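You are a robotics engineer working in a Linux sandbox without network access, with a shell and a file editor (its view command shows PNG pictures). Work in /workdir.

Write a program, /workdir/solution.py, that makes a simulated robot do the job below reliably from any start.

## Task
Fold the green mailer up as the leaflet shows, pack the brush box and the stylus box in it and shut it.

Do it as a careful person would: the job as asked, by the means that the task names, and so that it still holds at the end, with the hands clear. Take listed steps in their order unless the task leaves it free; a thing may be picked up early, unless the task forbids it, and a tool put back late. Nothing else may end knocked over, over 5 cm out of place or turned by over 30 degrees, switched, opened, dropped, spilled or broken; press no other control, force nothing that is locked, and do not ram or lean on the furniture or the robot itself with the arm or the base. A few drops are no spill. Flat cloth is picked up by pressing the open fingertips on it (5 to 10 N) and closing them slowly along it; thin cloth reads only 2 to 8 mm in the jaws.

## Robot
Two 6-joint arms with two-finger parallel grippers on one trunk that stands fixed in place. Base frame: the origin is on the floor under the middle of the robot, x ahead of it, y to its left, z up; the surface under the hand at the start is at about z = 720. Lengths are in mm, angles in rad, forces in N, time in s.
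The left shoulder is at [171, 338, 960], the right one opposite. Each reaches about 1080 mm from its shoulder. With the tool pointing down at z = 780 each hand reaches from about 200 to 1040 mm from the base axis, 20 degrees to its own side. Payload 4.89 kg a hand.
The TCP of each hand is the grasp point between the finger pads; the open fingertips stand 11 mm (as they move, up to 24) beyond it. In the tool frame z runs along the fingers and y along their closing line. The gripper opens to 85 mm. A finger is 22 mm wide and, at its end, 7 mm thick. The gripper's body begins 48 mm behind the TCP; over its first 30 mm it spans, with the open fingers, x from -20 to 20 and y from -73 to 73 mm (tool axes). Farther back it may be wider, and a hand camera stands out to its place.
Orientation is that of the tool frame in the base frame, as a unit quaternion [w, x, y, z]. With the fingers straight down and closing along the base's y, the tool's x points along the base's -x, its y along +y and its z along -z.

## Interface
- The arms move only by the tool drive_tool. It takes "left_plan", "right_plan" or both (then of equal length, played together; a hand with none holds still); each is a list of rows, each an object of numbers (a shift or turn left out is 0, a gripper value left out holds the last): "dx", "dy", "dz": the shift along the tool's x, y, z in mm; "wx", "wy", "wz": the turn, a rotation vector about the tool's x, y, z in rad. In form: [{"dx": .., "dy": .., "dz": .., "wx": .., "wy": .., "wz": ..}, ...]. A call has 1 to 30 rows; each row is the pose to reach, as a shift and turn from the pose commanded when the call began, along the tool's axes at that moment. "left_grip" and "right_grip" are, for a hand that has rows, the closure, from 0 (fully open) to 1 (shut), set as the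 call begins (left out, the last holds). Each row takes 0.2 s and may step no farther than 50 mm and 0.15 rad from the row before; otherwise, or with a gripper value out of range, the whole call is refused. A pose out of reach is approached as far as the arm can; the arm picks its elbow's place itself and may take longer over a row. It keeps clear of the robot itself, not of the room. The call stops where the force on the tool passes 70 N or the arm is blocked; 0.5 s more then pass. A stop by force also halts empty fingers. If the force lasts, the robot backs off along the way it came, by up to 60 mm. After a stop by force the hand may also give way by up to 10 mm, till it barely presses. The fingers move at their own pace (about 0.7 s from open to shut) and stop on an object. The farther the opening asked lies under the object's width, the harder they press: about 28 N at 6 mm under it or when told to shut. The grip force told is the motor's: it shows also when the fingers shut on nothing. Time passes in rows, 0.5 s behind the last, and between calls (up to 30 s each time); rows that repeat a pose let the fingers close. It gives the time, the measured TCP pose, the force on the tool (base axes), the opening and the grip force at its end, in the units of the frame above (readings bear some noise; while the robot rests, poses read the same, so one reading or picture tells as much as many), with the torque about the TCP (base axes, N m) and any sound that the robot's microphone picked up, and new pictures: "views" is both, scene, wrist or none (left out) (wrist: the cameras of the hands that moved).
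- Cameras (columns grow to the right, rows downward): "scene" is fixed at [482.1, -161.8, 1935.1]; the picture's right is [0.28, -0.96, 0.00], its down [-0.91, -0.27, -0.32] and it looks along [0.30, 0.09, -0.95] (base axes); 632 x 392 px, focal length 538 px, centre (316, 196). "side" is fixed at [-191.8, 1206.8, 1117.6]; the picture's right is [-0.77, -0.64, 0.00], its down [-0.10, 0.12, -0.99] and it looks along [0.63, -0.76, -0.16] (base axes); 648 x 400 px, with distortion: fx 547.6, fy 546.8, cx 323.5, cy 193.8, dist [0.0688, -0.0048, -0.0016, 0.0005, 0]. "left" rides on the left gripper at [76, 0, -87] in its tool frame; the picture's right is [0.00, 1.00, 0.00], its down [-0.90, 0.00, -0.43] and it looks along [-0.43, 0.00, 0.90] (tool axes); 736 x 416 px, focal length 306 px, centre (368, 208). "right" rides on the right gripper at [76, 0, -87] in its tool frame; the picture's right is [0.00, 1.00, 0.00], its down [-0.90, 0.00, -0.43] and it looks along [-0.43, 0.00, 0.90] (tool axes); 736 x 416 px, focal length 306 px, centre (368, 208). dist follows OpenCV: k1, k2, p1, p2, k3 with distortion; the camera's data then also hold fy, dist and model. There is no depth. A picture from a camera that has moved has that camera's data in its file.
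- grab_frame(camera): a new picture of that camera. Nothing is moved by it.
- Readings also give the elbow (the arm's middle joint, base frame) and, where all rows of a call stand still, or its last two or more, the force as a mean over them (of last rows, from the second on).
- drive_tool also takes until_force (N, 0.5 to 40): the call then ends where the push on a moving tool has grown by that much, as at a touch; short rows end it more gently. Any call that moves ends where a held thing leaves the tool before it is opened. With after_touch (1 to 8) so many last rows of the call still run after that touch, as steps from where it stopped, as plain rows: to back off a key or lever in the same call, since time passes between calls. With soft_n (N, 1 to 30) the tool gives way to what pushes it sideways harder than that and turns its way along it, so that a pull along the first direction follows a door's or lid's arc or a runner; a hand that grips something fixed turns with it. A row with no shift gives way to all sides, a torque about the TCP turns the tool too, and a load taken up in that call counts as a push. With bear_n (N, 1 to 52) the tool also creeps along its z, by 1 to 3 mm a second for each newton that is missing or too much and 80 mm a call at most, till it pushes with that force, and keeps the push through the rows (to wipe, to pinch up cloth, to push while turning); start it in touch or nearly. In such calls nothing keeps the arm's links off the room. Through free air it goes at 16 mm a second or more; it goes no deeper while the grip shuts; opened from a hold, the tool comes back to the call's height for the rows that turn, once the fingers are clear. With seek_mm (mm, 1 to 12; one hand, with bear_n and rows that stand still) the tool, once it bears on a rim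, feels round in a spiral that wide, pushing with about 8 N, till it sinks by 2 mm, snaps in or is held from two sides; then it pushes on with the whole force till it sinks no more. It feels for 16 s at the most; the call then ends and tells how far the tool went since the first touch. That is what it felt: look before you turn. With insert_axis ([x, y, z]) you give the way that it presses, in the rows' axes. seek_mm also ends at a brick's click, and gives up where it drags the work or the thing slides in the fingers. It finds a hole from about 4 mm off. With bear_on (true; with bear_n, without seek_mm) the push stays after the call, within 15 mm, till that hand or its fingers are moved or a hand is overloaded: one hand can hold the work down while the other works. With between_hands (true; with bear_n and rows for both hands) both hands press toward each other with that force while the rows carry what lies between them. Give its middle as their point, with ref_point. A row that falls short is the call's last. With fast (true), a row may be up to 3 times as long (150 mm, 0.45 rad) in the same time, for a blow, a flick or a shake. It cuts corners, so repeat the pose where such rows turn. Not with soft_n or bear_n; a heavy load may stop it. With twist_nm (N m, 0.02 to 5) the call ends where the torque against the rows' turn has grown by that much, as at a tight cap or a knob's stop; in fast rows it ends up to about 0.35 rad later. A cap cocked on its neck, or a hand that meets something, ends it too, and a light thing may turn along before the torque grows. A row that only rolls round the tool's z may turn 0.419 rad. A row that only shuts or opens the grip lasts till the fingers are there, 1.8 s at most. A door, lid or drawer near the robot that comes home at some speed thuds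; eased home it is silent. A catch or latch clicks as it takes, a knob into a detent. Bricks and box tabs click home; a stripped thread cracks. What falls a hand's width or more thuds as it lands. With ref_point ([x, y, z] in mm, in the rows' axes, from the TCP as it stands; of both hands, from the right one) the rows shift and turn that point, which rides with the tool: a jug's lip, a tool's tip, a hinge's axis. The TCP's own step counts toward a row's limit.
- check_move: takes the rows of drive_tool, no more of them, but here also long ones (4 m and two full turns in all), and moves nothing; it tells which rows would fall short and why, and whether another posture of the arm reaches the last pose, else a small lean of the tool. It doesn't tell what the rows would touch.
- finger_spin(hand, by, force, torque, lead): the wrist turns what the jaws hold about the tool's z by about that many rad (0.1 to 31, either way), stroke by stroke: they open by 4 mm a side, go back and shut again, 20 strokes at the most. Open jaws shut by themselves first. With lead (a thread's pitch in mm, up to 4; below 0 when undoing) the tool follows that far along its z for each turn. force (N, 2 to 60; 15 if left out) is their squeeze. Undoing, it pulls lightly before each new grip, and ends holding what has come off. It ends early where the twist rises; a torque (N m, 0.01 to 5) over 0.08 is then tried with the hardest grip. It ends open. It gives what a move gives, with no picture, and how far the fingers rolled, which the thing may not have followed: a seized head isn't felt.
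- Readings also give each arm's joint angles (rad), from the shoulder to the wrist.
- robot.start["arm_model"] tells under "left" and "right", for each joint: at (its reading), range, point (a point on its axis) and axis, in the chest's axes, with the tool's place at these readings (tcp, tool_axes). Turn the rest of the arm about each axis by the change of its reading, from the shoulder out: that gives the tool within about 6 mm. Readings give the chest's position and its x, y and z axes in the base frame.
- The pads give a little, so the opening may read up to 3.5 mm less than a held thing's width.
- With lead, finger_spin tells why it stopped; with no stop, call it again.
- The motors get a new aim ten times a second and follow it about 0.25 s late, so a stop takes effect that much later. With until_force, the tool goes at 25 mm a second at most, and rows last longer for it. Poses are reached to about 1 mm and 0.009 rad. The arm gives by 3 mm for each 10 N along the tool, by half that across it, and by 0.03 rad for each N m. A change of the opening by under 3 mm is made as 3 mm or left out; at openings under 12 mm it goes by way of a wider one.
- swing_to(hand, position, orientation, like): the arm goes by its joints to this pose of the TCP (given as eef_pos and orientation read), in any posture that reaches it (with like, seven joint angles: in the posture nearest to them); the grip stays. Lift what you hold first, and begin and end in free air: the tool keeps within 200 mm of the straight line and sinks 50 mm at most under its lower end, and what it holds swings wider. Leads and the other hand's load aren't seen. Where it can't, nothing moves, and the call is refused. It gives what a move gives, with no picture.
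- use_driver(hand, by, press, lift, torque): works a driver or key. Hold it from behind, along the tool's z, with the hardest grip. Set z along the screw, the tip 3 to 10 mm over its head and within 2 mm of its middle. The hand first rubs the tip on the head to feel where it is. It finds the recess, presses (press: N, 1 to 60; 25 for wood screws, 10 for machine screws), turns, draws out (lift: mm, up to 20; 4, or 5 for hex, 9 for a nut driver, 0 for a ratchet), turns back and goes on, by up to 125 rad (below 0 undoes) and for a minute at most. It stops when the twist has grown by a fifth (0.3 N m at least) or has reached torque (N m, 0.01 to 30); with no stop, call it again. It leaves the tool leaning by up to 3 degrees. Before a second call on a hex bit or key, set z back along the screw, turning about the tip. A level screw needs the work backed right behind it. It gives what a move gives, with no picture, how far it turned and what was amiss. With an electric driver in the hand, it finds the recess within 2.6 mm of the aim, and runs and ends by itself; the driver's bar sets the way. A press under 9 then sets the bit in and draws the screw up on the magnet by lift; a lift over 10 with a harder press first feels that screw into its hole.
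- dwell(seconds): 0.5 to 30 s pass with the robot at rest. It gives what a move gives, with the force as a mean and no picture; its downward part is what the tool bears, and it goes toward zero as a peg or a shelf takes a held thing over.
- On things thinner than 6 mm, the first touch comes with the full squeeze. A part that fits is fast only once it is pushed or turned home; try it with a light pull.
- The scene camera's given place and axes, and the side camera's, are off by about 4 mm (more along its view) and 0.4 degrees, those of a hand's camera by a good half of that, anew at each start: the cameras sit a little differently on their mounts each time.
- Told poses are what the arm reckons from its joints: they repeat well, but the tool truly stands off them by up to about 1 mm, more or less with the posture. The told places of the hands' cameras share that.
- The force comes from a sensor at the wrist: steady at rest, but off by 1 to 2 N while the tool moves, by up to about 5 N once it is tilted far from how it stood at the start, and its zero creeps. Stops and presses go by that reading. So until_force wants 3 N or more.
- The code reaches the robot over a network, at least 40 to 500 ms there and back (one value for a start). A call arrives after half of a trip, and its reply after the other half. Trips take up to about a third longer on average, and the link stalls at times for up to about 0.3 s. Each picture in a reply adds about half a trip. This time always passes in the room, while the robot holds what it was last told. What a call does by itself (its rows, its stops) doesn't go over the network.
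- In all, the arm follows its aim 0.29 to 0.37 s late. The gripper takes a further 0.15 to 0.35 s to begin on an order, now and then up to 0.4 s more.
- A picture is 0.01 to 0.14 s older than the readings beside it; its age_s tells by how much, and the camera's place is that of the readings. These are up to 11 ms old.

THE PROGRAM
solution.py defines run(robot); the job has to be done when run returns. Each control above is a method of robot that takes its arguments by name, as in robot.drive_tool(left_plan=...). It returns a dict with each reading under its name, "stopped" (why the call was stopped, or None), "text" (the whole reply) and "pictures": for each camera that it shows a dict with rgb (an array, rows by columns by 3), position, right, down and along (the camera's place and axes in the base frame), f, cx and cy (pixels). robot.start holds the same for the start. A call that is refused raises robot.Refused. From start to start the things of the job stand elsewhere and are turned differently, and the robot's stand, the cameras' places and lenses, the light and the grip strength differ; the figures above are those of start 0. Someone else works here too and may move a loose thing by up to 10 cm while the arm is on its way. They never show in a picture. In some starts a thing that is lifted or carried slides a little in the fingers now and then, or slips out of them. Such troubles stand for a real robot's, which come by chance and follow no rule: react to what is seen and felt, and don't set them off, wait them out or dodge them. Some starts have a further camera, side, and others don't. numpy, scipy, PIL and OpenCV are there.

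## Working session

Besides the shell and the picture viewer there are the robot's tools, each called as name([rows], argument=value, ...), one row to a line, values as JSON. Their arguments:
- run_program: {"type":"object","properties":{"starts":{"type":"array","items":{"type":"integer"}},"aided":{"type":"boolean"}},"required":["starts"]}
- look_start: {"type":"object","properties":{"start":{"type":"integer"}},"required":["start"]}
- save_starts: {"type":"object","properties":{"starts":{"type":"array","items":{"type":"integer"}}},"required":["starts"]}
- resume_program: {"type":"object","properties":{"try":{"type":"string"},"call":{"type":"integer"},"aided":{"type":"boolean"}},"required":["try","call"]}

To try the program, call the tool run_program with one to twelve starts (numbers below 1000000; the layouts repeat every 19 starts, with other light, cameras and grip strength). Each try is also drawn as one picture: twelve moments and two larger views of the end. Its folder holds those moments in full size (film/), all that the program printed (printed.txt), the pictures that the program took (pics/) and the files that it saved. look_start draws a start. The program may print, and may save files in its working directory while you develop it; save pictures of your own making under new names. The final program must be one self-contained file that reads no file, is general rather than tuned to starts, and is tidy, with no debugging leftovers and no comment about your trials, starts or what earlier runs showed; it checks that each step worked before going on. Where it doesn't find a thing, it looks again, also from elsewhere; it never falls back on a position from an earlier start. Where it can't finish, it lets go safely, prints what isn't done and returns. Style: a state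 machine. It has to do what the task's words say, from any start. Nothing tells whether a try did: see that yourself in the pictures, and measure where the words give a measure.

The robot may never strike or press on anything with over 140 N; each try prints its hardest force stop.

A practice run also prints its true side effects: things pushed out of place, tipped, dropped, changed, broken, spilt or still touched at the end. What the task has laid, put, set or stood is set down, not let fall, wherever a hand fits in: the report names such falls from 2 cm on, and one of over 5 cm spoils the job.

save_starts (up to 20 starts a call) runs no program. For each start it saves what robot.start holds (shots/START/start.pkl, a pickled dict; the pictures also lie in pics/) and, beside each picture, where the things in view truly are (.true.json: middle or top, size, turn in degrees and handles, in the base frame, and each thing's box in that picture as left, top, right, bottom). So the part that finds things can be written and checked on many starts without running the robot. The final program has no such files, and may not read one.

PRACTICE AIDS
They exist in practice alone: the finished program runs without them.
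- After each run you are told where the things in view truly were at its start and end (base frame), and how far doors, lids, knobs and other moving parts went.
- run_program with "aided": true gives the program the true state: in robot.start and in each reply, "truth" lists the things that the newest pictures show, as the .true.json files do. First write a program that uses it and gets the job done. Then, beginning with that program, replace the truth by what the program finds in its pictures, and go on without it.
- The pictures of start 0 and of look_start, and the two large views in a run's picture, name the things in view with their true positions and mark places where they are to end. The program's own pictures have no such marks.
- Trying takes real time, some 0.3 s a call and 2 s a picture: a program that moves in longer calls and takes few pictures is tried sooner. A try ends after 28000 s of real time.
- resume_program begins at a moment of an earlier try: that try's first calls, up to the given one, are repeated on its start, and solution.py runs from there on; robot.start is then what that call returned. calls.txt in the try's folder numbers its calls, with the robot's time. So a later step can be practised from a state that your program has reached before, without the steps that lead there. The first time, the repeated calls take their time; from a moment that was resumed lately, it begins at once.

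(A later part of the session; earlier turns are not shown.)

run_program(starts=[70,71,72,73,74,75,76,77,78,79,85,86], aided=false)

```text
start 70: the program ran to its end; ended at 803 s after 281 calls; force stops 0; side effects: none; picture: runs/078_start70/film.png
truly, at the start (base frame, mm): green mailer middle [816.0, 12.0, 721.0], turned 54.0 degrees; brush box middle [867.0, -259.0, 729.0], turned -18.0 degrees; green mailer inside top [813.0, 15.0, 723.0], turned 54.0 degrees; stylus box middle [857.0, 323.0, 729.0], turned -98.0 degrees; green mailer left inner wall middle [709.0, -134.0, 721.0], turned to -0.0 degrees (shut 90.0, open 0.0); green mailer left wall top middle [727.0, -109.0, 721.0], turned to -0.0 degrees (shut 90.0, open 0.0); green mailer left outer wall middle [747.0, -83.0, 721.0], turned to -0.0 degrees (shut 90.0, open 0.0); green mailer tuck flap middle [627.0, 151.0, 721.0], turned to -0.0 degrees (shut 90.0, open 0.0); green mailer left front ear middle [816.0, -121.0, 721.0], turned to -0.0 degrees (shut 90.0, open 0.0); green mailer left back ear middle [689.0, -28.0, 721.0], turned to 0.0 degrees (shut 90.0, open 0.0); green mailer lid middle [688.0, 107.0, 721.0], turned to -0.0 degrees (shut 90.0, open 0.0); green mailer left lid wing middle [629.0, 28.0, 721.0], turned to 0.0 degrees (shut 90.0, open 0.0); green mailer right lid wing middle [745.0, 186.0, 721.0], turned to 0.0 degrees (shut 90.0, open 0.0); sandwich press switch middle [720.0, -709.0, 928.0], turned to -7.0 degrees (shut -7.0, open 7.0); green mailer back wall middle [751.0, 60.0, 721.0], turned to -0.0 degrees (shut 90.0, open 0.0); green mailer right back ear middle [816.0, 146.0, 721.0], turned to 0.0 degrees (shut 90.0, open 0.0)
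truly, at the end (base frame, mm): green mailer middle [689.0, -19.0, 721.0], turned -57.0 degrees; brush box middle [714.0, -3.0, 732.0], turned 123.0 degrees; green mailer inside top [692.0, -17.0, 723.0], turned -57.0 degrees; stylus box middle [677.0, -26.0, 732.0], turned -57.0 degrees; green mailer left wall top middle [643.0, 52.0, 779.0], turned to 93.9 degrees (shut 90.0, open 0.0); green mailer right wall top middle [734.0, -91.0, 779.0], turned to 94.7 degrees (shut 90.0, open 0.0); green mailer left lid wing middle [647.0, 46.0, 758.0], turned to 88.9 degrees (shut 90.0, open 0.0); green mailer left front ear middle [618.0, 36.0, 749.0], turned to 89.4 degrees (shut 90.0, open 0.0); green mailer right lid wing middle [730.0, -85.0, 758.0], turned to 88.8 degrees (shut 90.0, open 0.0); green mailer right front ear middle [710.0, -107.0, 749.0], turned to 89.4 degrees (shut 90.0, open 0.0); green mailer left outer wall middle [641.0, 55.0, 751.0], turned to 89.5 degrees (shut 90.0, open 0.0); green mailer left inner wall middle [645.0, 49.0, 751.0], turned to 85.4 degrees (shut 90.0, open 0.0); green mailer right outer wall middle [736.0, -94.0, 751.0], turned to 89.5 degrees (shut 90.0, open 0.0); green mailer right inner wall middle [732.0, -88.0, 751.0], turned to 84.6 degrees (shut 90.0, open 0.0); green mailer lid middle [689.0, -19.0, 779.0], turned to 89.7 degrees (shut 90.0, open 0.0); green mailer left back ear middle [667.0, 68.0, 749.0], turned to 89.5 degrees (shut 90.0, open 0.0)
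truly, parts that move: green mailer left inner wall turns from 90 (shut) to 0 (open) degrees: -0 at the start, -0 to 108.8 on the way, 85.4 at the end; green mailer left wall top turns from 90 (shut) to 0 (open) degrees: -0 at the start, -0 to 95.3 on the way, 93.9 at the end; green mailer left outer wall turns from 90 (shut) to 0 (open) degrees: -0 at the start, -0 to 90.5 on the way, 89.5 at the end; green mailer tuck flap turns from 90 (shut) to 0 (open) degrees: -0 at the start, -0 to 118.4 on the way, 89.9 at the end; green mailer left front ear turns from 90 (shut) to 0 (open) degrees: -0 at the start, -41.7 to 157.2 on the way, 89.4 at the end; green mailer left back ear turns from 90 (shut) to 0 (open) degrees: 0 at the start, -23.8 to 155.3 on the way, 89.5 at the end; green mailer lid turns from 90 (shut) to 0 (open) degrees: -0 at the start, -57.5 to 89.7 on the way, 89.7 at the end; green mailer left lid wing turns from 90 (shut) to 0 (open) degrees: 0 at the start, -0.9 to 91.8 on the way, 88.9 at the end
the mailer is folded, packed and shut

start 71: the program ran to its end; ended at 915 s after 290 calls; force stops 0; side effects: none; picture: runs/078_start71/film.png
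truly, at the start (base frame, mm): green mailer middle [774.0, 55.0, 721.0], turned 24.0 degrees; brush box middle [911.0, -320.0, 729.0], turned 73.0 degrees; green mailer inside top [772.0, 59.0, 723.0], turned 24.0 degrees; stylus box middle [949.0, 271.0, 729.0], turned -107.0 degrees; green mailer tuck flap middle [677.0, 269.0, 721.0], turned to -0.0 degrees (shut 90.0, open 0.0); green mailer lid middle [708.0, 201.0, 721.0], turned to -0.0 degrees (shut 90.0, open 0.0); green mailer left lid wing middle [619.0, 160.0, 721.0], turned to 0.0 degrees (shut 90.0, open 0.0); green mailer right lid wing middle [797.0, 241.0, 721.0], turned to 0.0 degrees (shut 90.0, open 0.0); green mailer left front ear middle [709.0, -61.0, 721.0], turned to -0.0 degrees (shut 90.0, open 0.0); green mailer back wall middle [741.0, 129.0, 721.0], turned to -0.0 degrees (shut 90.0, open 0.0); green mailer left inner wall middle [609.0, -19.0, 721.0], turned to -0.0 degrees (shut 90.0, open 0.0); green mailer left back ear middle [644.0, 83.0, 721.0], turned to 0.0 degrees (shut 90.0, open 0.0); green mailer left wall top middle [637.0, -7.0, 721.0], turned to -0.0 degrees (shut 90.0, open 0.0); green mailer left outer wall middle [667.0, 7.0, 721.0], turned to -0.0 degrees (shut 90.0, open 0.0); green mailer right back ear middle [839.0, 172.0, 721.0], turned to 0.0 degrees (shut 90.0, open 0.0); green mailer front wall middle [807.0, -18.0, 721.0], turned to 0.0 degrees (shut 90.0, open 0.0)
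truly, at the end (base frame, mm): green mailer middle [683.0, -21.0, 721.0], turned -59.0 degrees; brush box middle [709.0, -8.0, 732.0], turned 122.0 degrees; green mailer inside top [686.0, -19.0, 723.0], turned -59.0 degrees; stylus box middle [672.0, -27.0, 732.0], turned -58.0 degrees; green mailer left wall top middle [638.0, 51.0, 779.0], turned to 94.1 degrees (shut 90.0, open 0.0); green mailer right wall top middle [727.0, -94.0, 779.0], turned to 94.3 degrees (shut 90.0, open 0.0); green mailer left lid wing middle [643.0, 45.0, 757.0], turned to 88.9 degrees (shut 90.0, open 0.0); green mailer right lid wing middle [724.0, -87.0, 757.0], turned to 88.9 degrees (shut 90.0, open 0.0); green mailer left front ear middle [613.0, 36.0, 749.0], turned to 89.4 degrees (shut 90.0, open 0.0); green mailer right front ear middle [702.0, -109.0, 749.0], turned to 89.4 degrees (shut 90.0, open 0.0); green mailer left outer wall middle [637.0, 54.0, 751.0], turned to 89.5 degrees (shut 90.0, open 0.0); green mailer right outer wall middle [729.0, -97.0, 751.0], turned to 89.5 degrees (shut 90.0, open 0.0); green mailer left inner wall middle [640.0, 48.0, 751.0], turned to 85.2 degrees (shut 90.0, open 0.0); green mailer right inner wall middle [725.0, -91.0, 751.0], turned to 85.0 degrees (shut 90.0, open 0.0); green mailer lid middle [683.0, -21.0, 779.0], turned to 89.9 degrees (shut 90.0, open 0.0); green mailer left back ear middle [663.0, 66.0, 749.0], turned to 89.5 degrees (shut 90.0, open 0.0)
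truly, parts that move: green mailer tuck flap turns from 90 (shut) to 0 (open) degrees: -0 at the start, -0 to 120.7 on the way, 89.7 at the end; green mailer lid turns from 90 (shut) to 0 (open) degrees: -0 at the start, -58.3 to 89.9 on the way, 89.9 at the end; green mailer left lid wing turns from 90 (shut) to 0 (open) degrees: 0 at the start, -0.7 to 92.1 on the way, 88.9 at the end; green mailer right lid wing turns from 90 (shut) to 0 (open) degrees: 0 at the start, 0 to 91.8 on the way, 88.9 at the end; green mailer left front ear turns from 90 (shut) to 0 (open) degrees: -0 at the start, -46.9 to 154.4 on the way, 89.4 at the end; green mailer back wall turns from 90 (shut) to 0 (open) degrees: -0 at the start, -0 to 146.1 on the way, 91.2 at the end; green mailer left inner wall turns from 90 (shut) to 0 (open) degrees: -0 at the start, -0 to 110 on the way, 85.2 at the end; green mailer left back ear turns from 90 (shut) to 0 (open) degrees: 0 at the start, -22.8 to 153 on the way, 89.5 at the end
the mailer is folded, packed and shut

start 72: the program ran to its end; ended at 829 s after 278 calls; force stops 0; side effects: none; picture: runs/078_start72/film.png
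truly, at the start (base frame, mm): green mailer middle [790.0, 53.0, 721.0], turned 141.0 degrees; brush box middle [921.0, -234.0, 729.0], turned 63.0 degrees; green mailer inside top [788.0, 50.0, 723.0], turned 141.0 degrees; stylus box middle [918.0, 222.0, 729.0], turned -69.0 degrees; green mailer right inner wall middle [650.0, 168.0, 721.0], turned to -0.0 degrees (shut 90.0, open 0.0); green mailer right wall top middle [674.0, 148.0, 721.0], turned to -0.0 degrees (shut 90.0, open 0.0); green mailer right outer wall middle [699.0, 128.0, 721.0], turned to -0.0 degrees (shut 90.0, open 0.0); green mailer right front ear middle [757.0, 183.0, 721.0], turned to -0.0 degrees (shut 90.0, open 0.0); green mailer right back ear middle [657.0, 60.0, 721.0], turned to 0.0 degrees (shut 90.0, open 0.0); green mailer tuck flap middle [642.0, -128.0, 721.0], turned to -0.0 degrees (shut 90.0, open 0.0); green mailer left lid wing middle [766.0, -132.0, 721.0], turned to 0.0 degrees (shut 90.0, open 0.0); green mailer right lid wing middle [613.0, -8.0, 721.0], turned to 0.0 degrees (shut 90.0, open 0.0); green mailer lid middle [690.0, -70.0, 721.0], turned to -0.0 degrees (shut 90.0, open 0.0); green mailer left back ear middle [824.0, -76.0, 721.0], turned to 0.0 degrees (shut 90.0, open 0.0); green mailer front wall middle [841.0, 116.0, 721.0], turned to 0.0 degrees (shut 90.0, open 0.0); green mailer back wall middle [739.0, -9.0, 721.0], turned to -0.0 degrees (shut 90.0, open 0.0)
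truly, at the end (base frame, mm): green mailer middle [683.0, -19.0, 721.0], turned -58.0 degrees; brush box middle [709.0, -5.0, 732.0], turned 122.0 degrees; green mailer inside top [687.0, -17.0, 723.0], turned -58.0 degrees; stylus box middle [671.0, -27.0, 732.0], turned -58.0 degrees; green mailer left wall top middle [638.0, 53.0, 779.0], turned to 94.3 degrees (shut 90.0, open 0.0); green mailer right wall top middle [729.0, -91.0, 779.0], turned to 92.9 degrees (shut 90.0, open 0.0); green mailer left lid wing middle [643.0, 47.0, 758.0], turned to 88.9 degrees (shut 90.0, open 0.0); green mailer left front ear middle [613.0, 37.0, 749.0], turned to 89.4 degrees (shut 90.0, open 0.0); green mailer right lid wing middle [725.0, -85.0, 758.0], turned to 88.9 degrees (shut 90.0, open 0.0); green mailer right front ear middle [704.0, -107.0, 749.0], turned to 89.4 degrees (shut 90.0, open 0.0); green mailer left outer wall middle [636.0, 56.0, 751.0], turned to 89.5 degrees (shut 90.0, open 0.0); green mailer right outer wall middle [730.0, -94.0, 751.0], turned to 89.5 degrees (shut 90.0, open 0.0); green mailer left inner wall middle [640.0, 50.0, 751.0], turned to 85.0 degrees (shut 90.0, open 0.0); green mailer right inner wall middle [727.0, -88.0, 751.0], turned to 86.4 degrees (shut 90.0, open 0.0); green mailer lid middle [684.0, -19.0, 779.0], turned to 89.7 degrees (shut 90.0, open 0.0); green mailer left back ear middle [662.0, 68.0, 749.0], turned to 89.5 degrees (shut 90.0, open 0.0)
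truly, parts that move: green mailer right inner wall turns from 90 (shut) to 0 (open) degrees: -0 at the start, -0 to 108.7 on the way, 86.4 at the end; green mailer right wall top turns from 90 (shut) to 0 (open) degrees: -0 at the start, -0.4 to 98.4 on the way, 92.9 at the end; green mailer right outer wall turns from 90 (shut) to 0 (open) degrees: -0 at the start, -0 to 90.5 on the way, 89.5 at the end; green mailer right front ear turns from 90 (shut) to 0 (open) degrees: -0 at the start, -46.3 to 155.3 on the way, 89.4 at the end; green mailer right back ear turns from 90 (shut) to 0 (open) degrees: 0 at the start, -23 to 152.2 on the way, 89.5 at the end; green mailer tuck flap turns from 90 (shut) to 0 (open) degrees: -0 at the start, -0 to 120.5 on the way, 89.9 at the end; green mailer left lid wing turns from 90 (shut) to 0 (open) degrees: 0 at the start, -0.7 to 91.7 on the way, 88.9 at the end; green mailer right lid wing turns from 90 (shut) to 0 (open) degrees: 0 at the start, -0.2 to 92.1 on the way, 88.9 at the end
the mailer is folded, packed and shut

start 73: the program ran to its end; ended at 818 s after 277 calls; force stops 0; side effects: none; picture: runs/078_start73/film.png
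truly, at the start (base frame, mm): green mailer middle [817.0, 13.0, 721.0], turned 123.0 degrees; brush box middle [955.0, -315.0, 729.0], turned 36.0 degrees; green mailer inside top [813.0, 10.0, 723.0], turned 123.0 degrees; stylus box middle [956.0, 313.0, 729.0], turned -115.0 degrees; green mailer left lid wing middle [735.0, -156.0, 721.0], turned to 0.0 degrees (shut 90.0, open 0.0); green mailer tuck flap middle [619.0, -113.0, 721.0], turned to -0.0 degrees (shut 90.0, open 0.0); green mailer lid middle [682.0, -73.0, 721.0], turned to -0.0 degrees (shut 90.0, open 0.0); green mailer left back ear middle [808.0, -120.0, 721.0], turned to 0.0 degrees (shut 90.0, open 0.0); green mailer back wall middle [749.0, -31.0, 721.0], turned to -0.0 degrees (shut 90.0, open 0.0); green mailer right lid wing middle [629.0, 10.0, 721.0], turned to 0.0 degrees (shut 90.0, open 0.0); green mailer left inner wall middle [914.0, -140.0, 721.0], turned to -0.0 degrees (shut 90.0, open 0.0); green mailer left wall top middle [897.0, -114.0, 721.0], turned to -0.0 degrees (shut 90.0, open 0.0); green mailer left outer wall middle [880.0, -86.0, 721.0], turned to -0.0 degrees (shut 90.0, open 0.0); sandwich press switch middle [820.0, -709.0, 928.0], turned to -7.0 degrees (shut -7.0, open 7.0)
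truly, at the end (base frame, mm): green mailer middle [683.0, -23.0, 721.0], turned -58.0 degrees; brush box middle [709.0, -8.0, 732.0], turned 123.0 degrees; green mailer inside top [687.0, -21.0, 723.0], turned -58.0 degrees; stylus box middle [671.0, -32.0, 732.0], turned -58.0 degrees; green mailer left wall top middle [638.0, 49.0, 779.0], turned to 93.7 degrees (shut 90.0, open 0.0); green mailer right wall top middle [729.0, -95.0, 779.0], turned to 94.6 degrees (shut 90.0, open 0.0); green mailer left lid wing middle [642.0, 42.0, 758.0], turned to 88.9 degrees (shut 90.0, open 0.0); green mailer right lid wing middle [725.0, -88.0, 758.0], turned to 88.9 degrees (shut 90.0, open 0.0); green mailer left front ear middle [613.0, 33.0, 749.0], turned to 89.4 degrees (shut 90.0, open 0.0); green mailer right front ear middle [704.0, -111.0, 749.0], turned to 89.4 degrees (shut 90.0, open 0.0); green mailer left outer wall middle [636.0, 52.0, 751.0], turned to 89.5 degrees (shut 90.0, open 0.0); green mailer right outer wall middle [731.0, -98.0, 751.0], turned to 89.5 degrees (shut 90.0, open 0.0); green mailer left inner wall middle [640.0, 46.0, 751.0], turned to 85.6 degrees (shut 90.0, open 0.0); green mailer right inner wall middle [727.0, -92.0, 751.0], turned to 84.7 degrees (shut 90.0, open 0.0); green mailer lid middle [684.0, -23.0, 779.0], turned to 89.7 degrees (shut 90.0, open 0.0); green mailer right back ear middle [753.0, -80.0, 749.0], turned to 89.5 degrees (shut 90.0, open 0.0)
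truly, parts that move: green mailer left lid wing turns from 90 (shut) to 0 (open) degrees: 0 at the start, -0.8 to 91.7 on the way, 88.9 at the end; green mailer tuck flap turns from 90 (shut) to 0 (open) degrees: -0 at the start, -0 to 121 on the way, 89.9 at the end; green mailer lid turns from 90 (shut) to 0 (open) degrees: -0 at the start, -58 to 89.7 on the way, 89.7 at the end; green mailer left back ear turns from 90 (shut) to 0 (open) degrees: 0 at the start, -23.7 to 153.6 on the way, 89.5 at the end; green mailer back wall turns from 90 (shut) to 0 (open) degrees: -0 at the start, -0 to 146.4 on the way, 91.2 at the end; green mailer right lid wing turns from 90 (shut) to 0 (open) degrees: 0 at the start, 0 to 93.3 on the way, 88.9 at the end; green mailer left inner wall turns from 90 (shut) to 0 (open) degrees: -0 at the start, -0 to 109.7 on the way, 85.6 at the end; green mailer left wall top turns from 90 (shut) to 0 (open) degrees: -0 at the start, -0 to 94.1 on the way, 93.7 at the end
the mailer is folded, packed and shut

start 74: the program ran to its end; ended at 971 s after 288 calls; force stops 0; side effects: none; picture: runs/078_start74/film.png
truly, at the start (base frame, mm): green mailer middle [726.0, 7.0, 721.0], turned -101.0 degrees; brush box middle [861.0, -274.0, 729.0], turned -119.0 degrees; green mailer inside top [730.0, 6.0, 723.0], turned -101.0 degrees; stylus box middle [783.0, 275.0, 729.0], turned -60.0 degrees; green mailer left inner wall middle [759.0, 185.0, 721.0], turned to -0.0 degrees (shut 90.0, open 0.0); green mailer left front ear middle [668.0, 127.0, 721.0], turned to -0.0 degrees (shut 90.0, open 0.0); green mailer left wall top middle [754.0, 154.0, 721.0], turned to -0.0 degrees (shut 90.0, open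 0.0); green mailer right inner wall middle [693.0, -171.0, 721.0], turned to -0.0 degrees (shut 90.0, open 0.0); green mailer left outer wall middle [748.0, 123.0, 721.0], turned to -0.0 degrees (shut 90.0, open 0.0); green mailer right wall top middle [699.0, -140.0, 721.0], turned to -0.0 degrees (shut 90.0, open 0.0); blue shorts middle [876.0, 433.0, 752.0], its own corners (two of the hem, then the upper outer ends) [[863.0, 387.0, 721.0], [989.0, 399.0, 721.0], [994.0, 507.0, 726.0], [863.0, 533.0, 723.0]], the middle of its top edge [953.0, 458.0, 721.0], 18% lying open; green mailer right outer wall middle [705.0, -108.0, 721.0], turned to -0.0 degrees (shut 90.0, open 0.0); green mailer right back ear middle [784.0, -113.0, 721.0], turned to 0.0 degrees (shut 90.0, open 0.0); green mailer left back ear middle [824.0, 98.0, 721.0], turned to 0.0 degrees (shut 90.0, open 0.0); green mailer right front ear middle [629.0, -84.0, 721.0], turned to -0.0 degrees (shut 90.0, open 0.0); green mailer front wall middle [647.0, 22.0, 721.0], turned to 0.0 degrees (shut 90.0, open 0.0)
truly, at the end (base frame, mm): green mailer middle [680.0, -16.0, 721.0], turned -59.0 degrees; brush box middle [706.0, -2.0, 732.0], turned -59.0 degrees; green mailer inside top [683.0, -14.0, 723.0], turned -59.0 degrees; stylus box middle [667.0, -21.0, 732.0], turned -59.0 degrees; green mailer right wall top middle [724.0, -89.0, 779.0], turned to 94.7 degrees (shut 90.0, open 0.0); green mailer left wall top middle [636.0, 57.0, 779.0], turned to 94.0 degrees (shut 90.0, open 0.0); green mailer right lid wing middle [720.0, -83.0, 758.0], turned to 88.8 degrees (shut 90.0, open 0.0); green mailer left lid wing middle [641.0, 50.0, 758.0], turned to 88.8 degrees (shut 90.0, open 0.0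); green mailer right front ear middle [699.0, -104.0, 749.0], turned to 89.4 degrees (shut 90.0, open 0.0); green mailer left front ear middle [611.0, 42.0, 749.0], turned to 89.4 degrees (shut 90.0, open 0.0); green mailer right outer wall middle [726.0, -92.0, 751.0], turned to 89.5 degrees (shut 90.0, open 0.0); green mailer left outer wall middle [634.0, 60.0, 751.0], turned to 89.5 degrees (shut 90.0, open 0.0); green mailer left inner wall middle [638.0, 53.0, 751.0], turned to 85.3 degrees (shut 90.0, open 0.0); green mailer right inner wall middle [722.0, -86.0, 751.0], turned to 84.6 degrees (shut 90.0, open 0.0); green mailer lid middle [680.0, -16.0, 779.0], turned to 89.5 degrees (shut 90.0, open 0.0); green mailer left back ear middle [661.0, 71.0, 749.0], turned to 89.5 degrees (shut 90.0, open 0.0)
truly, parts that move: green mailer left inner wall turns from 90 (shut) to 0 (open) degrees: -0 at the start, -0 to 109.8 on the way, 85.3 at the end; green mailer left front ear turns from 90 (shut) to 0 (open) degrees: -0 at the start, -42.5 to 155.5 on the way, 89.4 at the end; green mailer left wall top turns from 90 (shut) to 0 (open) degrees: -0 at the start, -0 to 95.2 on the way, 94 at the end; green mailer right inner wall turns from 90 (shut) to 0 (open) degrees: -0 at the start, -0 to 109.8 on the way, 84.6 at the end; green mailer left outer wall turns from 90 (shut) to 0 (open) degrees: -0 at the start, -0 to 90.5 on the way, 89.5 at the end; green mailer right wall top turns from 90 (shut) to 0 (open) degrees: -0 at the start, -0.4 to 98.5 on the way, 94.7 at the end; green mailer right outer wall turns from 90 (shut) to 0 (open) degrees: -0 at the start, -0 to 90.5 on the way, 89.5 at the end; green mailer right back ear turns from 90 (shut) to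 0 (open) degrees: 0 at the start, -25.4 to 149 on the way, 89.5 at the end
pack the brush box: the brush box is not in the fingers
the mailer is folded, packed and shut

start 75: the program ran to its end; ended at 708 s after 232 calls; force stops 0; side effects: none; picture: runs/078_start75/film.png
truly, at the start (base frame, mm): green mailer middle [835.0, -142.0, 721.0], turned 79.0 degrees; brush box middle [913.0, -414.0, 729.0], turned -40.0 degrees; green mailer inside top [831.0, -141.0, 723.0], turned 79.0 degrees; stylus box middle [867.0, 187.0, 729.0], turned -86.0 degrees; green mailer left lid wing middle [659.0, -207.0, 721.0], turned to 0.0 degrees (shut 90.0, open 0.0); green mailer right lid wing middle [698.0, -14.0, 721.0], turned to 0.0 degrees (shut 90.0, open 0.0); green mailer tuck flap middle [605.0, -96.0, 721.0], turned to -0.0 degrees (shut 90.0, open 0.0); green mailer left back ear middle [736.0, -232.0, 721.0], turned to 0.0 degrees (shut 90.0, open 0.0); green mailer lid middle [678.0, -111.0, 721.0], turned to -0.0 degrees (shut 90.0, open 0.0); green mailer right back ear middle [779.0, -21.0, 721.0], turned to 0.0 degrees (shut 90.0, open 0.0); green mailer left inner wall middle [799.0, -320.0, 721.0], turned to -0.0 degrees (shut 90.0, open 0.0); green mailer left wall top middle [805.0, -289.0, 721.0], turned to -0.0 degrees (shut 90.0, open 0.0); green mailer left outer wall middle [812.0, -257.0, 721.0], turned to -0.0 degrees (shut 90.0, open 0.0); green mailer back wall middle [756.0, -126.0, 721.0], turned to -0.0 degrees (shut 90.0, open 0.0)
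truly, at the end (base frame, mm): green mailer middle [679.0, -26.0, 722.0], turned -58.0 degrees; brush box middle [913.0, -414.0, 729.0], turned -40.0 degrees; green mailer inside top [682.0, -24.0, 723.0], turned -58.0 degrees; stylus box middle [636.0, 331.0, 729.0], turned -86.0 degrees; green mailer tuck flap middle [741.0, 13.0, 903.0], turned to -0.0 degrees (shut 90.0, open 0.0); green mailer right lid wing middle [782.0, -77.0, 829.0], turned to 0.0 degrees (shut 90.0, open 0.0); green mailer left lid wing middle [678.0, 89.0, 829.0], turned to 0.1 degrees (shut 90.0, open 0.0); green mailer right wall top middle [724.0, -98.0, 779.0], turned to 94.9 degrees (shut 90.0, open 0.0); green mailer left wall top middle [633.0, 46.0, 779.0], turned to 93.6 degrees (shut 90.0, open 0.0); green mailer lid middle [730.0, 6.0, 829.0], turned to -9.4 degrees (shut 90.0, open 0.0); green mailer right front ear middle [699.0, -114.0, 749.0], turned to 89.4 degrees (shut 90.0, open 0.0); green mailer left front ear middle [609.0, 30.0, 749.0], turned to 89.4 degrees (shut 90.0, open 0.0); green mailer right outer wall middle [726.0, -101.0, 751.0], turned to 89.5 degrees (shut 90.0, open 0.0); green mailer left outer wall middle [631.0, 49.0, 751.0], turned to 89.5 degrees (shut 90.0, open 0.0); green mailer right inner wall middle [722.0, -95.0, 751.0], turned to 84.4 degrees (shut 90.0, open 0.0); green mailer left inner wall middle [635.0, 43.0, 751.0], turned to 85.6 degrees (shut 90.0, open 0.0)
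truly, parts that move: green mailer left lid wing turns from 90 (shut) to 0 (open) degrees: 0 at the start, -1 to 3.7 on the way, 0.1 at the end; green mailer right lid wing turns from 90 (shut) to 0 (open) degrees: 0 at the start, 0 to 0 on the way, 0 at the end; green mailer tuck flap turns from 90 (shut) to 0 (open) degrees: -0 at the start, -0 to -0 on the way, -0 at the end; green mailer left back ear turns from 90 (shut) to 0 (open) degrees: 0 at the start, -22.3 to 150.6 on the way, 89.4 at the end; green mailer lid turns from 90 (shut) to 0 (open) degrees: -0 at the start, -26.8 to 34.4 on the way, -9.4 at the end; green mailer right back ear turns from 90 (shut) to 0 (open) degrees: 0 at the start, -22.3 to 151 on the way, 89.4 at the end; green mailer left inner wall turns from 90 (shut) to 0 (open) degrees: -0 at the start, -0 to 109 on the way, 85.6 at the end; green mailer left wall top turns from 90 (shut) to 0 (open) degrees: -0 at the start, -0 to 96.3 on the way, 93.6 at the end
not done: seat the right side; lean the lid back; pack the brush box; make room; pack the stylus box; fold the wings; fold the tuck; shut the lid

start 76: the program ran to its end; ended at 839 s after 278 calls; force stops 0; side effects: none; picture: runs/078_start76/film.png
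truly, at the start (base frame, mm): green mailer middle [826.0, 44.0, 721.0], turned 113.0 degrees; brush box middle [906.0, -216.0, 729.0], turned -166.0 degrees; green mailer inside top [822.0, 42.0, 723.0], turned 113.0 degrees; stylus box middle [938.0, 320.0, 729.0], turned -123.0 degrees; green mailer tuck flap middle [610.0, -49.0, 721.0], turned to -0.0 degrees (shut 90.0, open 0.0); green mailer left lid wing middle [718.0, -109.0, 721.0], turned to 0.0 degrees (shut 90.0, open 0.0); green mailer right inner wall middle [754.0, 210.0, 721.0], turned to -0.0 degrees (shut 90.0, open 0.0); green mailer lid middle [679.0, -19.0, 721.0], turned to -0.0 degrees (shut 90.0, open 0.0); green mailer right wall top middle [766.0, 181.0, 721.0], turned to -0.0 degrees (shut 90.0, open 0.0); green mailer right outer wall middle [779.0, 152.0, 721.0], turned to -0.0 degrees (shut 90.0, open 0.0); green mailer left back ear middle [796.0, -86.0, 721.0], turned to 0.0 degrees (shut 90.0, open 0.0); green mailer right front ear middle [856.0, 174.0, 721.0], turned to -0.0 degrees (shut 90.0, open 0.0); green mailer back wall middle [752.0, 12.0, 721.0], turned to -0.0 degrees (shut 90.0, open 0.0); green mailer right back ear middle [711.0, 111.0, 721.0], turned to 0.0 degrees (shut 90.0, open 0.0); green mailer right lid wing middle [640.0, 71.0, 721.0], turned to 0.0 degrees (shut 90.0, open 0.0); green mailer left outer wall middle [872.0, -64.0, 721.0], turned to -0.0 degrees (shut 90.0, open 0.0)
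truly, at the end (base frame, mm): green mailer middle [676.0, -21.0, 721.0], turned -58.0 degrees; brush box middle [700.0, -6.0, 732.0], turned -59.0 degrees; green mailer inside top [679.0, -19.0, 723.0], turned -58.0 degrees; stylus box middle [660.0, -29.0, 732.0], turned -60.0 degrees; green mailer right wall top middle [721.0, -93.0, 779.0], turned to 94.6 degrees (shut 90.0, open 0.0); green mailer left wall top middle [631.0, 52.0, 779.0], turned to 93.7 degrees (shut 90.0, open 0.0); green mailer right lid wing middle [717.0, -86.0, 758.0], turned to 88.8 degrees (shut 90.0, open 0.0); green mailer left lid wing middle [636.0, 46.0, 758.0], turned to 88.9 degrees (shut 90.0, open 0.0); green mailer right front ear middle [695.0, -109.0, 749.0], turned to 89.4 degrees (shut 90.0, open 0.0); green mailer left front ear middle [606.0, 37.0, 749.0], turned to 89.4 degrees (shut 90.0, open 0.0); green mailer right outer wall middle [722.0, -96.0, 751.0], turned to 89.5 degrees (shut 90.0, open 0.0); green mailer left outer wall middle [630.0, 55.0, 751.0], turned to 89.5 degrees (shut 90.0, open 0.0); green mailer right inner wall middle [719.0, -90.0, 751.0], turned to 84.7 degrees (shut 90.0, open 0.0); green mailer left inner wall middle [633.0, 49.0, 751.0], turned to 85.6 degrees (shut 90.0, open 0.0); green mailer lid middle [676.0, -21.0, 779.0], turned to 89.7 degrees (shut 90.0, open 0.0); green mailer right back ear middle [745.0, -78.0, 749.0], turned to 89.5 degrees (shut 90.0, open 0.0)
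truly, parts that move: green mailer tuck flap turns from 90 (shut) to 0 (open) degrees: -0 at the start, -0 to 118.5 on the way, 89.9 at the end; green mailer left lid wing turns from 90 (shut) to 0 (open) degrees: 0 at the start, -1 to 92.6 on the way, 88.9 at the end; green mailer right inner wall turns from 90 (shut) to 0 (open) degrees: -0 at the start, -0 to 109.3 on the way, 84.7 at the end; green mailer lid turns from 90 (shut) to 0 (open) degrees: -0 at the start, -58.6 to 89.7 on the way, 89.7 at the end; green mailer right wall top turns from 90 (shut) to 0 (open) degrees: -0 at the start, -0.4 to 98.3 on the way, 94.6 at the end; green mailer right outer wall turns from 90 (shut) to 0 (open) degrees: -0 at the start, -0 to 90.5 on the way, 89.5 at the end; green mailer left back ear turns from 90 (shut) to 0 (open) degrees: 0 at the start, -23.1 to 151.2 on the way, 89.5 at the end; green mailer right front ear turns from 90 (shut) to 0 (open) degrees: -0 at the start, -46.1 to 156.5 on the way, 89.4 at the end
the mailer is folded, packed and shut

start 77: the program ran to its end; ended at 826 s after 291 calls; force stops 0; side effects: none; picture: runs/078_start77/film.png
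truly, at the start (base frame, mm): green mailer middle [828.0, 85.0, 721.0], turned 84.0 degrees; brush box middle [874.0, -218.0, 729.0], turned 16.0 degrees; green mailer inside top [824.0, 85.0, 723.0], turned 84.0 degrees; stylus box middle [871.0, 349.0, 729.0], turned -108.0 degrees; green mailer left lid wing middle [658.0, 5.0, 721.0], turned to 0.0 degrees (shut 90.0, open 0.0); green mailer right lid wing middle [680.0, 200.0, 721.0], turned to 0.0 degrees (shut 90.0, open 0.0); green mailer left back ear middle [737.0, -13.0, 721.0], turned to 0.0 degrees (shut 90.0, open 0.0); green mailer left inner wall middle [808.0, -95.0, 721.0], turned to -0.0 degrees (shut 90.0, open 0.0); green mailer tuck flap middle [594.0, 111.0, 721.0], turned to -0.0 degrees (shut 90.0, open 0.0); green mailer left wall top middle [811.0, -64.0, 721.0], turned to -0.0 degrees (shut 90.0, open 0.0); green mailer left outer wall middle [815.0, -32.0, 721.0], turned to -0.0 degrees (shut 90.0, open 0.0); green mailer lid middle [669.0, 103.0, 721.0], turned to -0.0 degrees (shut 90.0, open 0.0); green mailer right back ear middle [761.0, 200.0, 721.0], turned to 0.0 degrees (shut 90.0, open 0.0); green mailer back wall middle [747.0, 94.0, 721.0], turned to -0.0 degrees (shut 90.0, open 0.0); green mailer left front ear middle [894.0, -30.0, 721.0], turned to -0.0 degrees (shut 90.0, open 0.0); green mailer right inner wall middle [848.0, 265.0, 721.0], turned to -0.0 degrees (shut 90.0, open 0.0)
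truly, at the end (base frame, mm): green mailer middle [680.0, -21.0, 721.0], turned -58.0 degrees; brush box middle [708.0, -7.0, 732.0], turned 122.0 degrees; green mailer inside top [683.0, -19.0, 723.0], turned -58.0 degrees; stylus box middle [669.0, -24.0, 732.0], turned -58.0 degrees; green mailer right wall top middle [725.0, -93.0, 779.0], turned to 94.4 degrees (shut 90.0, open 0.0); green mailer left wall top middle [634.0, 51.0, 779.0], turned to 94.2 degrees (shut 90.0, open 0.0); green mailer right lid wing middle [722.0, -86.0, 757.0], turned to 88.9 degrees (shut 90.0, open 0.0); green mailer right front ear middle [700.0, -109.0, 749.0], turned to 89.4 degrees (shut 90.0, open 0.0); green mailer left lid wing middle [639.0, 45.0, 757.0], turned to 88.9 degrees (shut 90.0, open 0.0); green mailer left front ear middle [610.0, 35.0, 749.0], turned to 89.4 degrees (shut 90.0, open 0.0); green mailer right outer wall middle [727.0, -96.0, 751.0], turned to 89.5 degrees (shut 90.0, open 0.0); green mailer left outer wall middle [633.0, 54.0, 751.0], turned to 89.5 degrees (shut 90.0, open 0.0); green mailer right inner wall middle [723.0, -90.0, 751.0], turned to 84.9 degrees (shut 90.0, open 0.0); green mailer left inner wall middle [636.0, 48.0, 751.0], turned to 85.1 degrees (shut 90.0, open 0.0); green mailer lid middle [680.0, -21.0, 779.0], turned to 89.9 degrees (shut 90.0, open 0.0); green mailer right back ear middle [749.0, -78.0, 749.0], turned to 89.5 degrees (shut 90.0, open 0.0)
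truly, parts that move: green mailer left lid wing turns from 90 (shut) to 0 (open) degrees: 0 at the start, -1.2 to 91.9 on the way, 88.9 at the end; green mailer right lid wing turns from 90 (shut) to 0 (open) degrees: 0 at the start, 0 to 92.4 on the way, 88.9 at the end; green mailer left back ear turns from 90 (shut) to 0 (open) degrees: 0 at the start, -25 to 154.5 on the way, 89.5 at the end; green mailer left inner wall turns from 90 (shut) to 0 (open) degrees: -0 at the start, -0 to 109.8 on the way, 85.1 at the end; green mailer tuck flap turns from 90 (shut) to 0 (open) degrees: -0 at the start, -0 to 119 on the way, 89.7 at the end; green mailer left wall top turns from 90 (shut) to 0 (open) degrees: -0 at the start, -0 to 97.6 on the way, 94.2 at the end; green mailer left outer wall turns from 90 (shut) to 0 (open) degrees: -0 at the start, -0 to 90.5 on the way, 89.5 at the end; green mailer lid turns from 90 (shut) to 0 (open) degrees: -0 at the start, -57.8 to 89.9 on the way, 89.9 at the end
the mailer is folded, packed and shut

start 78: the program ran to its end; ended at 986 s after 316 calls; force stops 0; side effects: none; picture: runs/078_start78/film.png
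truly, at the start (base frame, mm): green mailer middle [815.0, -143.0, 721.0], turned 139.0 degrees; brush box middle [864.0, -417.0, 729.0], turned 142.0 degrees; green mailer inside top [812.0, -146.0, 723.0], turned 139.0 degrees; stylus box middle [833.0, 150.0, 729.0], turned -57.0 degrees; green mailer right inner wall middle [678.0, -24.0, 721.0], turned to -0.0 degrees (shut 90.0, open 0.0); green mailer right wall top middle [702.0, -45.0, 721.0], turned to -0.0 degrees (shut 90.0, open 0.0); green mailer right front ear middle [786.0, -13.0, 721.0], turned to -0.0 degrees (shut 90.0, open 0.0); green mailer tuck flap middle [661.0, -320.0, 721.0], turned to -0.0 degrees (shut 90.0, open 0.0); green mailer right outer wall middle [726.0, -66.0, 721.0], turned to -0.0 degrees (shut 90.0, open 0.0); green mailer left lid wing middle [784.0, -328.0, 721.0], turned to 0.0 degrees (shut 90.0, open 0.0); green mailer lid middle [710.0, -264.0, 721.0], turned to -0.0 degrees (shut 90.0, open 0.0); green mailer right back ear middle [682.0, -132.0, 721.0], turned to 0.0 degrees (shut 90.0, open 0.0); green mailer right lid wing middle [636.0, -199.0, 721.0], turned to 0.0 degrees (shut 90.0, open 0.0); green mailer left back ear middle [844.0, -273.0, 721.0], turned to 0.0 degrees (shut 90.0, open 0.0); green mailer back wall middle [762.0, -204.0, 721.0], turned to -0.0 degrees (shut 90.0, open 0.0); green mailer front wall middle [867.0, -83.0, 721.0], turned to 0.0 degrees (shut 90.0, open 0.0)
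truly, at the end (base frame, mm): green mailer middle [682.0, -22.0, 721.0], turned -58.0 degrees; brush box middle [709.0, -6.0, 732.0], turned -58.0 degrees; green mailer inside top [686.0, -20.0, 723.0], turned -58.0 degrees; stylus box middle [673.0, -26.0, 732.0], turned -58.0 degrees; green mailer right wall top middle [728.0, -94.0, 779.0], turned to 94.2 degrees (shut 90.0, open 0.0); green mailer left wall top middle [637.0, 50.0, 779.0], turned to 94.5 degrees (shut 90.0, open 0.0); green mailer right lid wing middle [724.0, -87.0, 758.0], turned to 88.8 degrees (shut 90.0, open 0.0); green mailer right front ear middle [703.0, -110.0, 749.0], turned to 89.4 degrees (shut 90.0, open 0.0); green mailer left lid wing middle [641.0, 44.0, 758.0], turned to 88.8 degrees (shut 90.0, open 0.0); green mailer left front ear middle [612.0, 34.0, 749.0], turned to 89.4 degrees (shut 90.0, open 0.0); green mailer right outer wall middle [730.0, -97.0, 751.0], turned to 89.5 degrees (shut 90.0, open 0.0); green mailer left outer wall middle [635.0, 53.0, 751.0], turned to 89.5 degrees (shut 90.0, open 0.0); green mailer right inner wall middle [726.0, -91.0, 751.0], turned to 85.1 degrees (shut 90.0, open 0.0); green mailer left inner wall middle [639.0, 47.0, 751.0], turned to 84.8 degrees (shut 90.0, open 0.0); green mailer lid middle [683.0, -22.0, 779.0], turned to 89.5 degrees (shut 90.0, open 0.0); green mailer right back ear middle [752.0, -79.0, 749.0], turned to 89.5 degrees (shut 90.0, open 0.0)
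truly, parts that move: green mailer right inner wall turns from 90 (shut) to 0 (open) degrees: -0 at the start, -0 to 109.5 on the way, 85.1 at the end; green mailer right wall top turns from 90 (shut) to 0 (open) degrees: -0 at the start, -0.4 to 98.3 on the way, 94.2 at the end; green mailer right front ear turns from 90 (shut) to 0 (open) degrees: -0 at the start, -44.9 to 155.7 on the way, 89.4 at the end; green mailer tuck flap turns from 90 (shut) to 0 (open) degrees: -0 at the start, -0 to 119.4 on the way, 90.1 at the end; green mailer right outer wall turns from 90 (shut) to 0 (open) degrees: -0 at the start, -0 to 90.5 on the way, 89.5 at the end; green mailer left lid wing turns from 90 (shut) to 0 (open) degrees: 0 at the start, -1 to 93.3 on the way, 88.8 at the end; green mailer lid turns from 90 (shut) to 0 (open) degrees: -0 at the start, -57.9 to 89.5 on the way, 89.5 at the end; green mailer right back ear turns from 90 (shut) to 0 (open) degrees: 0 at the start, -23.8 to 149.2 on the way, 89.5 at the end
pack the brush box: the brush box is not in the fingers
the mailer is folded, packed and shut

start 79: the program ran to its end; ended at 900 s after 304 calls; force stops 0; side effects: none; picture: runs/078_start79/film.png
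truly, at the start (base frame, mm): green mailer middle [872.0, -28.0, 721.0], turned 100.0 degrees; brush box middle [1020.0, -311.0, 729.0], turned 168.0 degrees; green mailer inside top [868.0, -29.0, 723.0], turned 100.0 degrees; stylus box middle [1010.0, 267.0, 729.0], turned -70.0 degrees; green mailer right inner wall middle [840.0, 150.0, 721.0], turned to -0.0 degrees (shut 90.0, open 0.0); green mailer tuck flap middle [641.0, -70.0, 721.0], turned to -0.0 degrees (shut 90.0, open 0.0); green mailer left lid wing middle [732.0, -153.0, 721.0], turned to 0.0 degrees (shut 90.0, open 0.0); green mailer right wall top middle [845.0, 119.0, 721.0], turned to -0.0 degrees (shut 90.0, open 0.0); green mailer right back ear middle [775.0, 63.0, 721.0], turned to 0.0 degrees (shut 90.0, open 0.0); green mailer right lid wing middle [697.0, 40.0, 721.0], turned to 0.0 degrees (shut 90.0, open 0.0); green mailer lid middle [715.0, -56.0, 721.0], turned to -0.0 degrees (shut 90.0, open 0.0); green mailer right outer wall middle [851.0, 87.0, 721.0], turned to -0.0 degrees (shut 90.0, open 0.0); green mailer left back ear middle [813.0, -148.0, 721.0], turned to 0.0 degrees (shut 90.0, open 0.0); green mailer back wall middle [792.0, -43.0, 721.0], turned to -0.0 degrees (shut 90.0, open 0.0); green mailer right front ear middle [931.0, 91.0, 721.0], turned to -0.0 degrees (shut 90.0, open 0.0); green mailer left wall top middle [898.0, -176.0, 721.0], turned to -0.0 degrees (shut 90.0, open 0.0)
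truly, at the end (base frame, mm): green mailer middle [669.0, -27.0, 721.0], turned -57.0 degrees; brush box middle [697.0, -13.0, 732.0], turned -57.0 degrees; green mailer inside top [672.0, -25.0, 723.0], turned -57.0 degrees; stylus box middle [660.0, -33.0, 732.0], turned -57.0 degrees; green mailer right wall top middle [715.0, -99.0, 779.0], turned to 94.6 degrees (shut 90.0, open 0.0); green mailer left wall top middle [623.0, 45.0, 779.0], turned to 94.0 degrees (shut 90.0, open 0.0); green mailer right lid wing middle [711.0, -92.0, 757.0], turned to 88.9 degrees (shut 90.0, open 0.0); green mailer right front ear middle [690.0, -115.0, 749.0], turned to 89.4 degrees (shut 90.0, open 0.0); green mailer left lid wing middle [628.0, 38.0, 757.0], turned to 88.9 degrees (shut 90.0, open 0.0); green mailer left front ear middle [598.0, 29.0, 749.0], turned to 89.4 degrees (shut 90.0, open 0.0); green mailer right outer wall middle [717.0, -102.0, 751.0], turned to 89.5 degrees (shut 90.0, open 0.0); green mailer right inner wall middle [713.0, -96.0, 751.0], turned to 84.7 degrees (shut 90.0, open 0.0); green mailer left outer wall middle [621.0, 47.0, 751.0], turned to 89.5 degrees (shut 90.0, open 0.0); green mailer left inner wall middle [625.0, 41.0, 751.0], turned to 85.3 degrees (shut 90.0, open 0.0); green mailer lid middle [669.0, -27.0, 778.0], turned to 90.5 degrees (shut 90.0, open 0.0); green mailer right back ear middle [739.0, -84.0, 749.0], turned to 89.5 degrees (shut 90.0, open 0.0)
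truly, parts that move: green mailer right inner wall turns from 90 (shut) to 0 (open) degrees: -0 at the start, -0 to 109.9 on the way, 84.7 at the end; green mailer tuck flap turns from 90 (shut) to 0 (open) degrees: -0 at the start, -0 to 120.4 on the way, 89.1 at the end; green mailer left lid wing turns from 90 (shut) to 0 (open) degrees: 0 at the start, -1 to 91.5 on the way, 88.9 at the end; green mailer right wall top turns from 90 (shut) to 0 (open) degrees: -0 at the start, -0.4 to 98.4 on the way, 94.6 at the end; green mailer right back ear turns from 90 (shut) to 0 (open) degrees: 0 at the start, -23.6 to 150.8 on the way, 89.5 at the end; green mailer right lid wing turns from 90 (shut) to 0 (open) degrees: 0 at the start, 0 to 92.9 on the way, 88.9 at the end; green mailer lid turns from 90 (shut) to 0 (open) degrees: -0 at the start, -58.9 to 90.5 on the way, 90.5 at the end; green mailer right outer wall turns from 90 (shut) to 0 (open) degrees: -0 at the start, -0 to 90.5 on the way, 89.5 at the end
the mailer is folded, packed and shut

start 85: the program ran to its end; ended at 836 s after 283 calls; force stops 0; side effects: none; picture: runs/078_start85/film.png
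truly, at the start (base frame, mm): green mailer middle [668.0, -136.0, 721.0], turned -102.0 degrees; brush box middle [853.0, -400.0, 729.0], turned -111.0 degrees; green mailer inside top [672.0, -137.0, 723.0], turned -102.0 degrees; stylus box middle [813.0, 160.0, 729.0], turned -89.0 degrees; green mailer left front ear middle [612.0, -14.0, 721.0], turned to -0.0 degrees (shut 90.0, open 0.0); green mailer left inner wall middle [705.0, 42.0, 721.0], turned to -0.0 degrees (shut 90.0, open 0.0); green mailer left wall top middle [698.0, 11.0, 721.0], turned to -0.0 degrees (shut 90.0, open 0.0); green mailer right inner wall middle [631.0, -313.0, 721.0], turned to -0.0 degrees (shut 90.0, open 0.0); green mailer left outer wall middle [692.0, -21.0, 721.0], turned to -0.0 degrees (shut 90.0, open 0.0); green mailer right wall top middle [637.0, -282.0, 721.0], turned to -0.0 degrees (shut 90.0, open 0.0); green mailer right back ear middle [723.0, -257.0, 721.0], turned to 0.0 degrees (shut 90.0, open 0.0); green mailer right outer wall middle [644.0, -251.0, 721.0], turned to -0.0 degrees (shut 90.0, open 0.0); green mailer right lid wing middle [804.0, -264.0, 721.0], turned to 0.0 degrees (shut 90.0, open 0.0); green mailer front wall middle [589.0, -119.0, 721.0], turned to 0.0 degrees (shut 90.0, open 0.0); green mailer right front ear middle [568.0, -225.0, 721.0], turned to -0.0 degrees (shut 90.0, open 0.0); green mailer left back ear middle [767.0, -47.0, 721.0], turned to 0.0 degrees (shut 90.0, open 0.0)
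truly, at the end (base frame, mm): green mailer middle [683.0, -20.0, 721.0], turned -59.0 degrees; brush box middle [709.0, -5.0, 732.0], turned -59.0 degrees; green mailer inside top [686.0, -18.0, 723.0], turned -59.0 degrees; stylus box middle [672.0, -25.0, 732.0], turned -59.0 degrees; green mailer right wall top middle [727.0, -93.0, 779.0], turned to 94.6 degrees (shut 90.0, open 0.0); green mailer left wall top middle [638.0, 53.0, 779.0], turned to 93.9 degrees (shut 90.0, open 0.0); green mailer right lid wing middle [723.0, -86.0, 757.0], turned to 88.9 degrees (shut 90.0, open 0.0); green mailer right front ear middle [702.0, -108.0, 749.0], turned to 89.4 degrees (shut 90.0, open 0.0); green mailer left lid wing middle [643.0, 47.0, 757.0], turned to 88.9 degrees (shut 90.0, open 0.0); green mailer left front ear middle [613.0, 38.0, 749.0], turned to 89.4 degrees (shut 90.0, open 0.0); green mailer right outer wall middle [729.0, -95.0, 751.0], turned to 89.5 degrees (shut 90.0, open 0.0); green mailer left outer wall middle [636.0, 56.0, 751.0], turned to 89.5 degrees (shut 90.0, open 0.0); green mailer right inner wall middle [725.0, -89.0, 751.0], turned to 84.7 degrees (shut 90.0, open 0.0); green mailer left inner wall middle [640.0, 50.0, 751.0], turned to 85.4 degrees (shut 90.0, open 0.0); green mailer lid middle [683.0, -20.0, 779.0], turned to 89.9 degrees (shut 90.0, open 0.0); green mailer right back ear middle [751.0, -78.0, 749.0], turned to 89.5 degrees (shut 90.0, open 0.0)
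truly, parts that move: green mailer left front ear turns from 90 (shut) to 0 (open) degrees: -0 at the start, -44.6 to 155.3 on the way, 89.4 at the end; green mailer left inner wall turns from 90 (shut) to 0 (open) degrees: -0 at the start, -0 to 109.9 on the way, 85.4 at the end; green mailer left wall top turns from 90 (shut) to 0 (open) degrees: -0 at the start, -0 to 94.4 on the way, 93.9 at the end; green mailer right inner wall turns from 90 (shut) to 0 (open) degrees: -0 at the start, -0 to 109.6 on the way, 84.7 at the end; green mailer left outer wall turns from 90 (shut) to 0 (open) degrees: -0 at the start, -0 to 90.5 on the way, 89.5 at the end; green mailer right wall top turns from 90 (shut) to 0 (open) degrees: -0 at the start, -0.4 to 98.2 on the way, 94.6 at the end; green mailer right back ear turns from 90 (shut) to 0 (open) degrees: 0 at the start, -24.2 to 149.3 on the way, 89.5 at the end; green mailer right outer wall turns from 90 (shut) to 0 (open) degrees: -0 at the start, -0 to 90.5 on the way, 89.5 at the end
the mailer is folded, packed and shut

start 86: the program ran to its end; ended at 860 s after 292 calls; force stops 0; side effects: none; picture: runs/078_start86/film.png
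truly, at the start (base frame, mm): green mailer middle [861.0, 31.0, 721.0], turned 94.0 degrees; brush box middle [1008.0, -207.0, 729.0], turned -90.0 degrees; green mailer inside top [857.0, 31.0, 723.0], turned 94.0 degrees; stylus box middle [940.0, 312.0, 729.0], turned -119.0 degrees; green mailer right lid wing middle [695.0, 119.0, 721.0], turned to 0.0 degrees (shut 90.0, open 0.0); green mailer left lid wing middle [708.0, -77.0, 721.0], turned to 0.0 degrees (shut 90.0, open 0.0); green mailer tuck flap middle [627.0, 16.0, 721.0], turned to -0.0 degrees (shut 90.0, open 0.0); green mailer left back ear middle [789.0, -81.0, 721.0], turned to 0.0 degrees (shut 90.0, open 0.0); green mailer right back ear middle [775.0, 133.0, 721.0], turned to 0.0 degrees (shut 90.0, open 0.0); green mailer lid middle [702.0, 21.0, 721.0], turned to -0.0 degrees (shut 90.0, open 0.0); green mailer left inner wall middle [873.0, -150.0, 721.0], turned to -0.0 degrees (shut 90.0, open 0.0); green mailer left wall top middle [871.0, -119.0, 721.0], turned to -0.0 degrees (shut 90.0, open 0.0)
truly, at the end (base frame, mm): green mailer middle [681.0, -22.0, 721.0], turned -58.0 degrees; brush box middle [707.0, -8.0, 732.0], turned -59.0 degrees; green mailer inside top [684.0, -19.0, 723.0], turned -58.0 degrees; stylus box middle [663.0, -32.0, 732.0], turned -59.0 degrees; green mailer left wall top middle [636.0, 51.0, 779.0], turned to 93.9 degrees (shut 90.0, open 0.0); green mailer right wall top middle [726.0, -94.0, 779.0], turned to 94.6 degrees (shut 90.0, open 0.0); green mailer left lid wing middle [640.0, 44.0, 758.0], turned to 88.8 degrees (shut 90.0, open 0.0); green mailer right lid wing middle [722.0, -87.0, 758.0], turned to 88.8 degrees (shut 90.0, open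 0.0); green mailer left front ear middle [611.0, 35.0, 749.0], turned to 89.4 degrees (shut 90.0, open 0.0); green mailer right front ear middle [701.0, -109.0, 749.0], turned to 89.4 degrees (shut 90.0, open 0.0); green mailer left outer wall middle [634.0, 54.0, 751.0], turned to 89.5 degrees (shut 90.0, open 0.0); green mailer right outer wall middle [728.0, -97.0, 751.0], turned to 89.5 degrees (shut 90.0, open 0.0); green mailer left inner wall middle [638.0, 48.0, 751.0], turned to 85.4 degrees (shut 90.0, open 0.0); green mailer right inner wall middle [724.0, -91.0, 751.0], turned to 84.7 degrees (shut 90.0, open 0.0); green mailer lid middle [681.0, -21.0, 779.0], turned to 89.1 degrees (shut 90.0, open 0.0); green mailer left back ear middle [660.0, 66.0, 749.0], turned to 89.5 degrees (shut 90.0, open 0.0)
truly, parts that move: green mailer right lid wing turns from 90 (shut) to 0 (open) degrees: 0 at the start, -0.2 to 92.3 on the way, 88.8 at the end; green mailer left lid wing turns from 90 (shut) to 0 (open) degrees: 0 at the start, -0.7 to 92.1 on the way, 88.8 at the end; green mailer tuck flap turns from 90 (shut) to 0 (open) degrees: -0 at the start, -0 to 117.4 on the way, 90.5 at the end; green mailer left back ear turns from 90 (shut) to 0 (open) degrees: 0 at the start, -23.3 to 154.1 on the way, 89.5 at the end; green mailer right back ear turns from 90 (shut) to 0 (open) degrees: 0 at the start, -23.3 to 151.8 on the way, 89.5 at the end; green mailer lid turns from 90 (shut) to 0 (open) degrees: -0 at the start, -57.8 to 89.1 on the way, 89.1 at the end; green mailer left inner wall turns from 90 (shut) to 0 (open) degrees: -0 at the start, -0 to 110.1 on the way, 85.4 at the end; green mailer left wall top turns from 90 (shut) to 0 (open) degrees: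 -0 at the start, -0 to 94.4 on the way, 93.9 at the end
the mailer is folded, packed and shut
```

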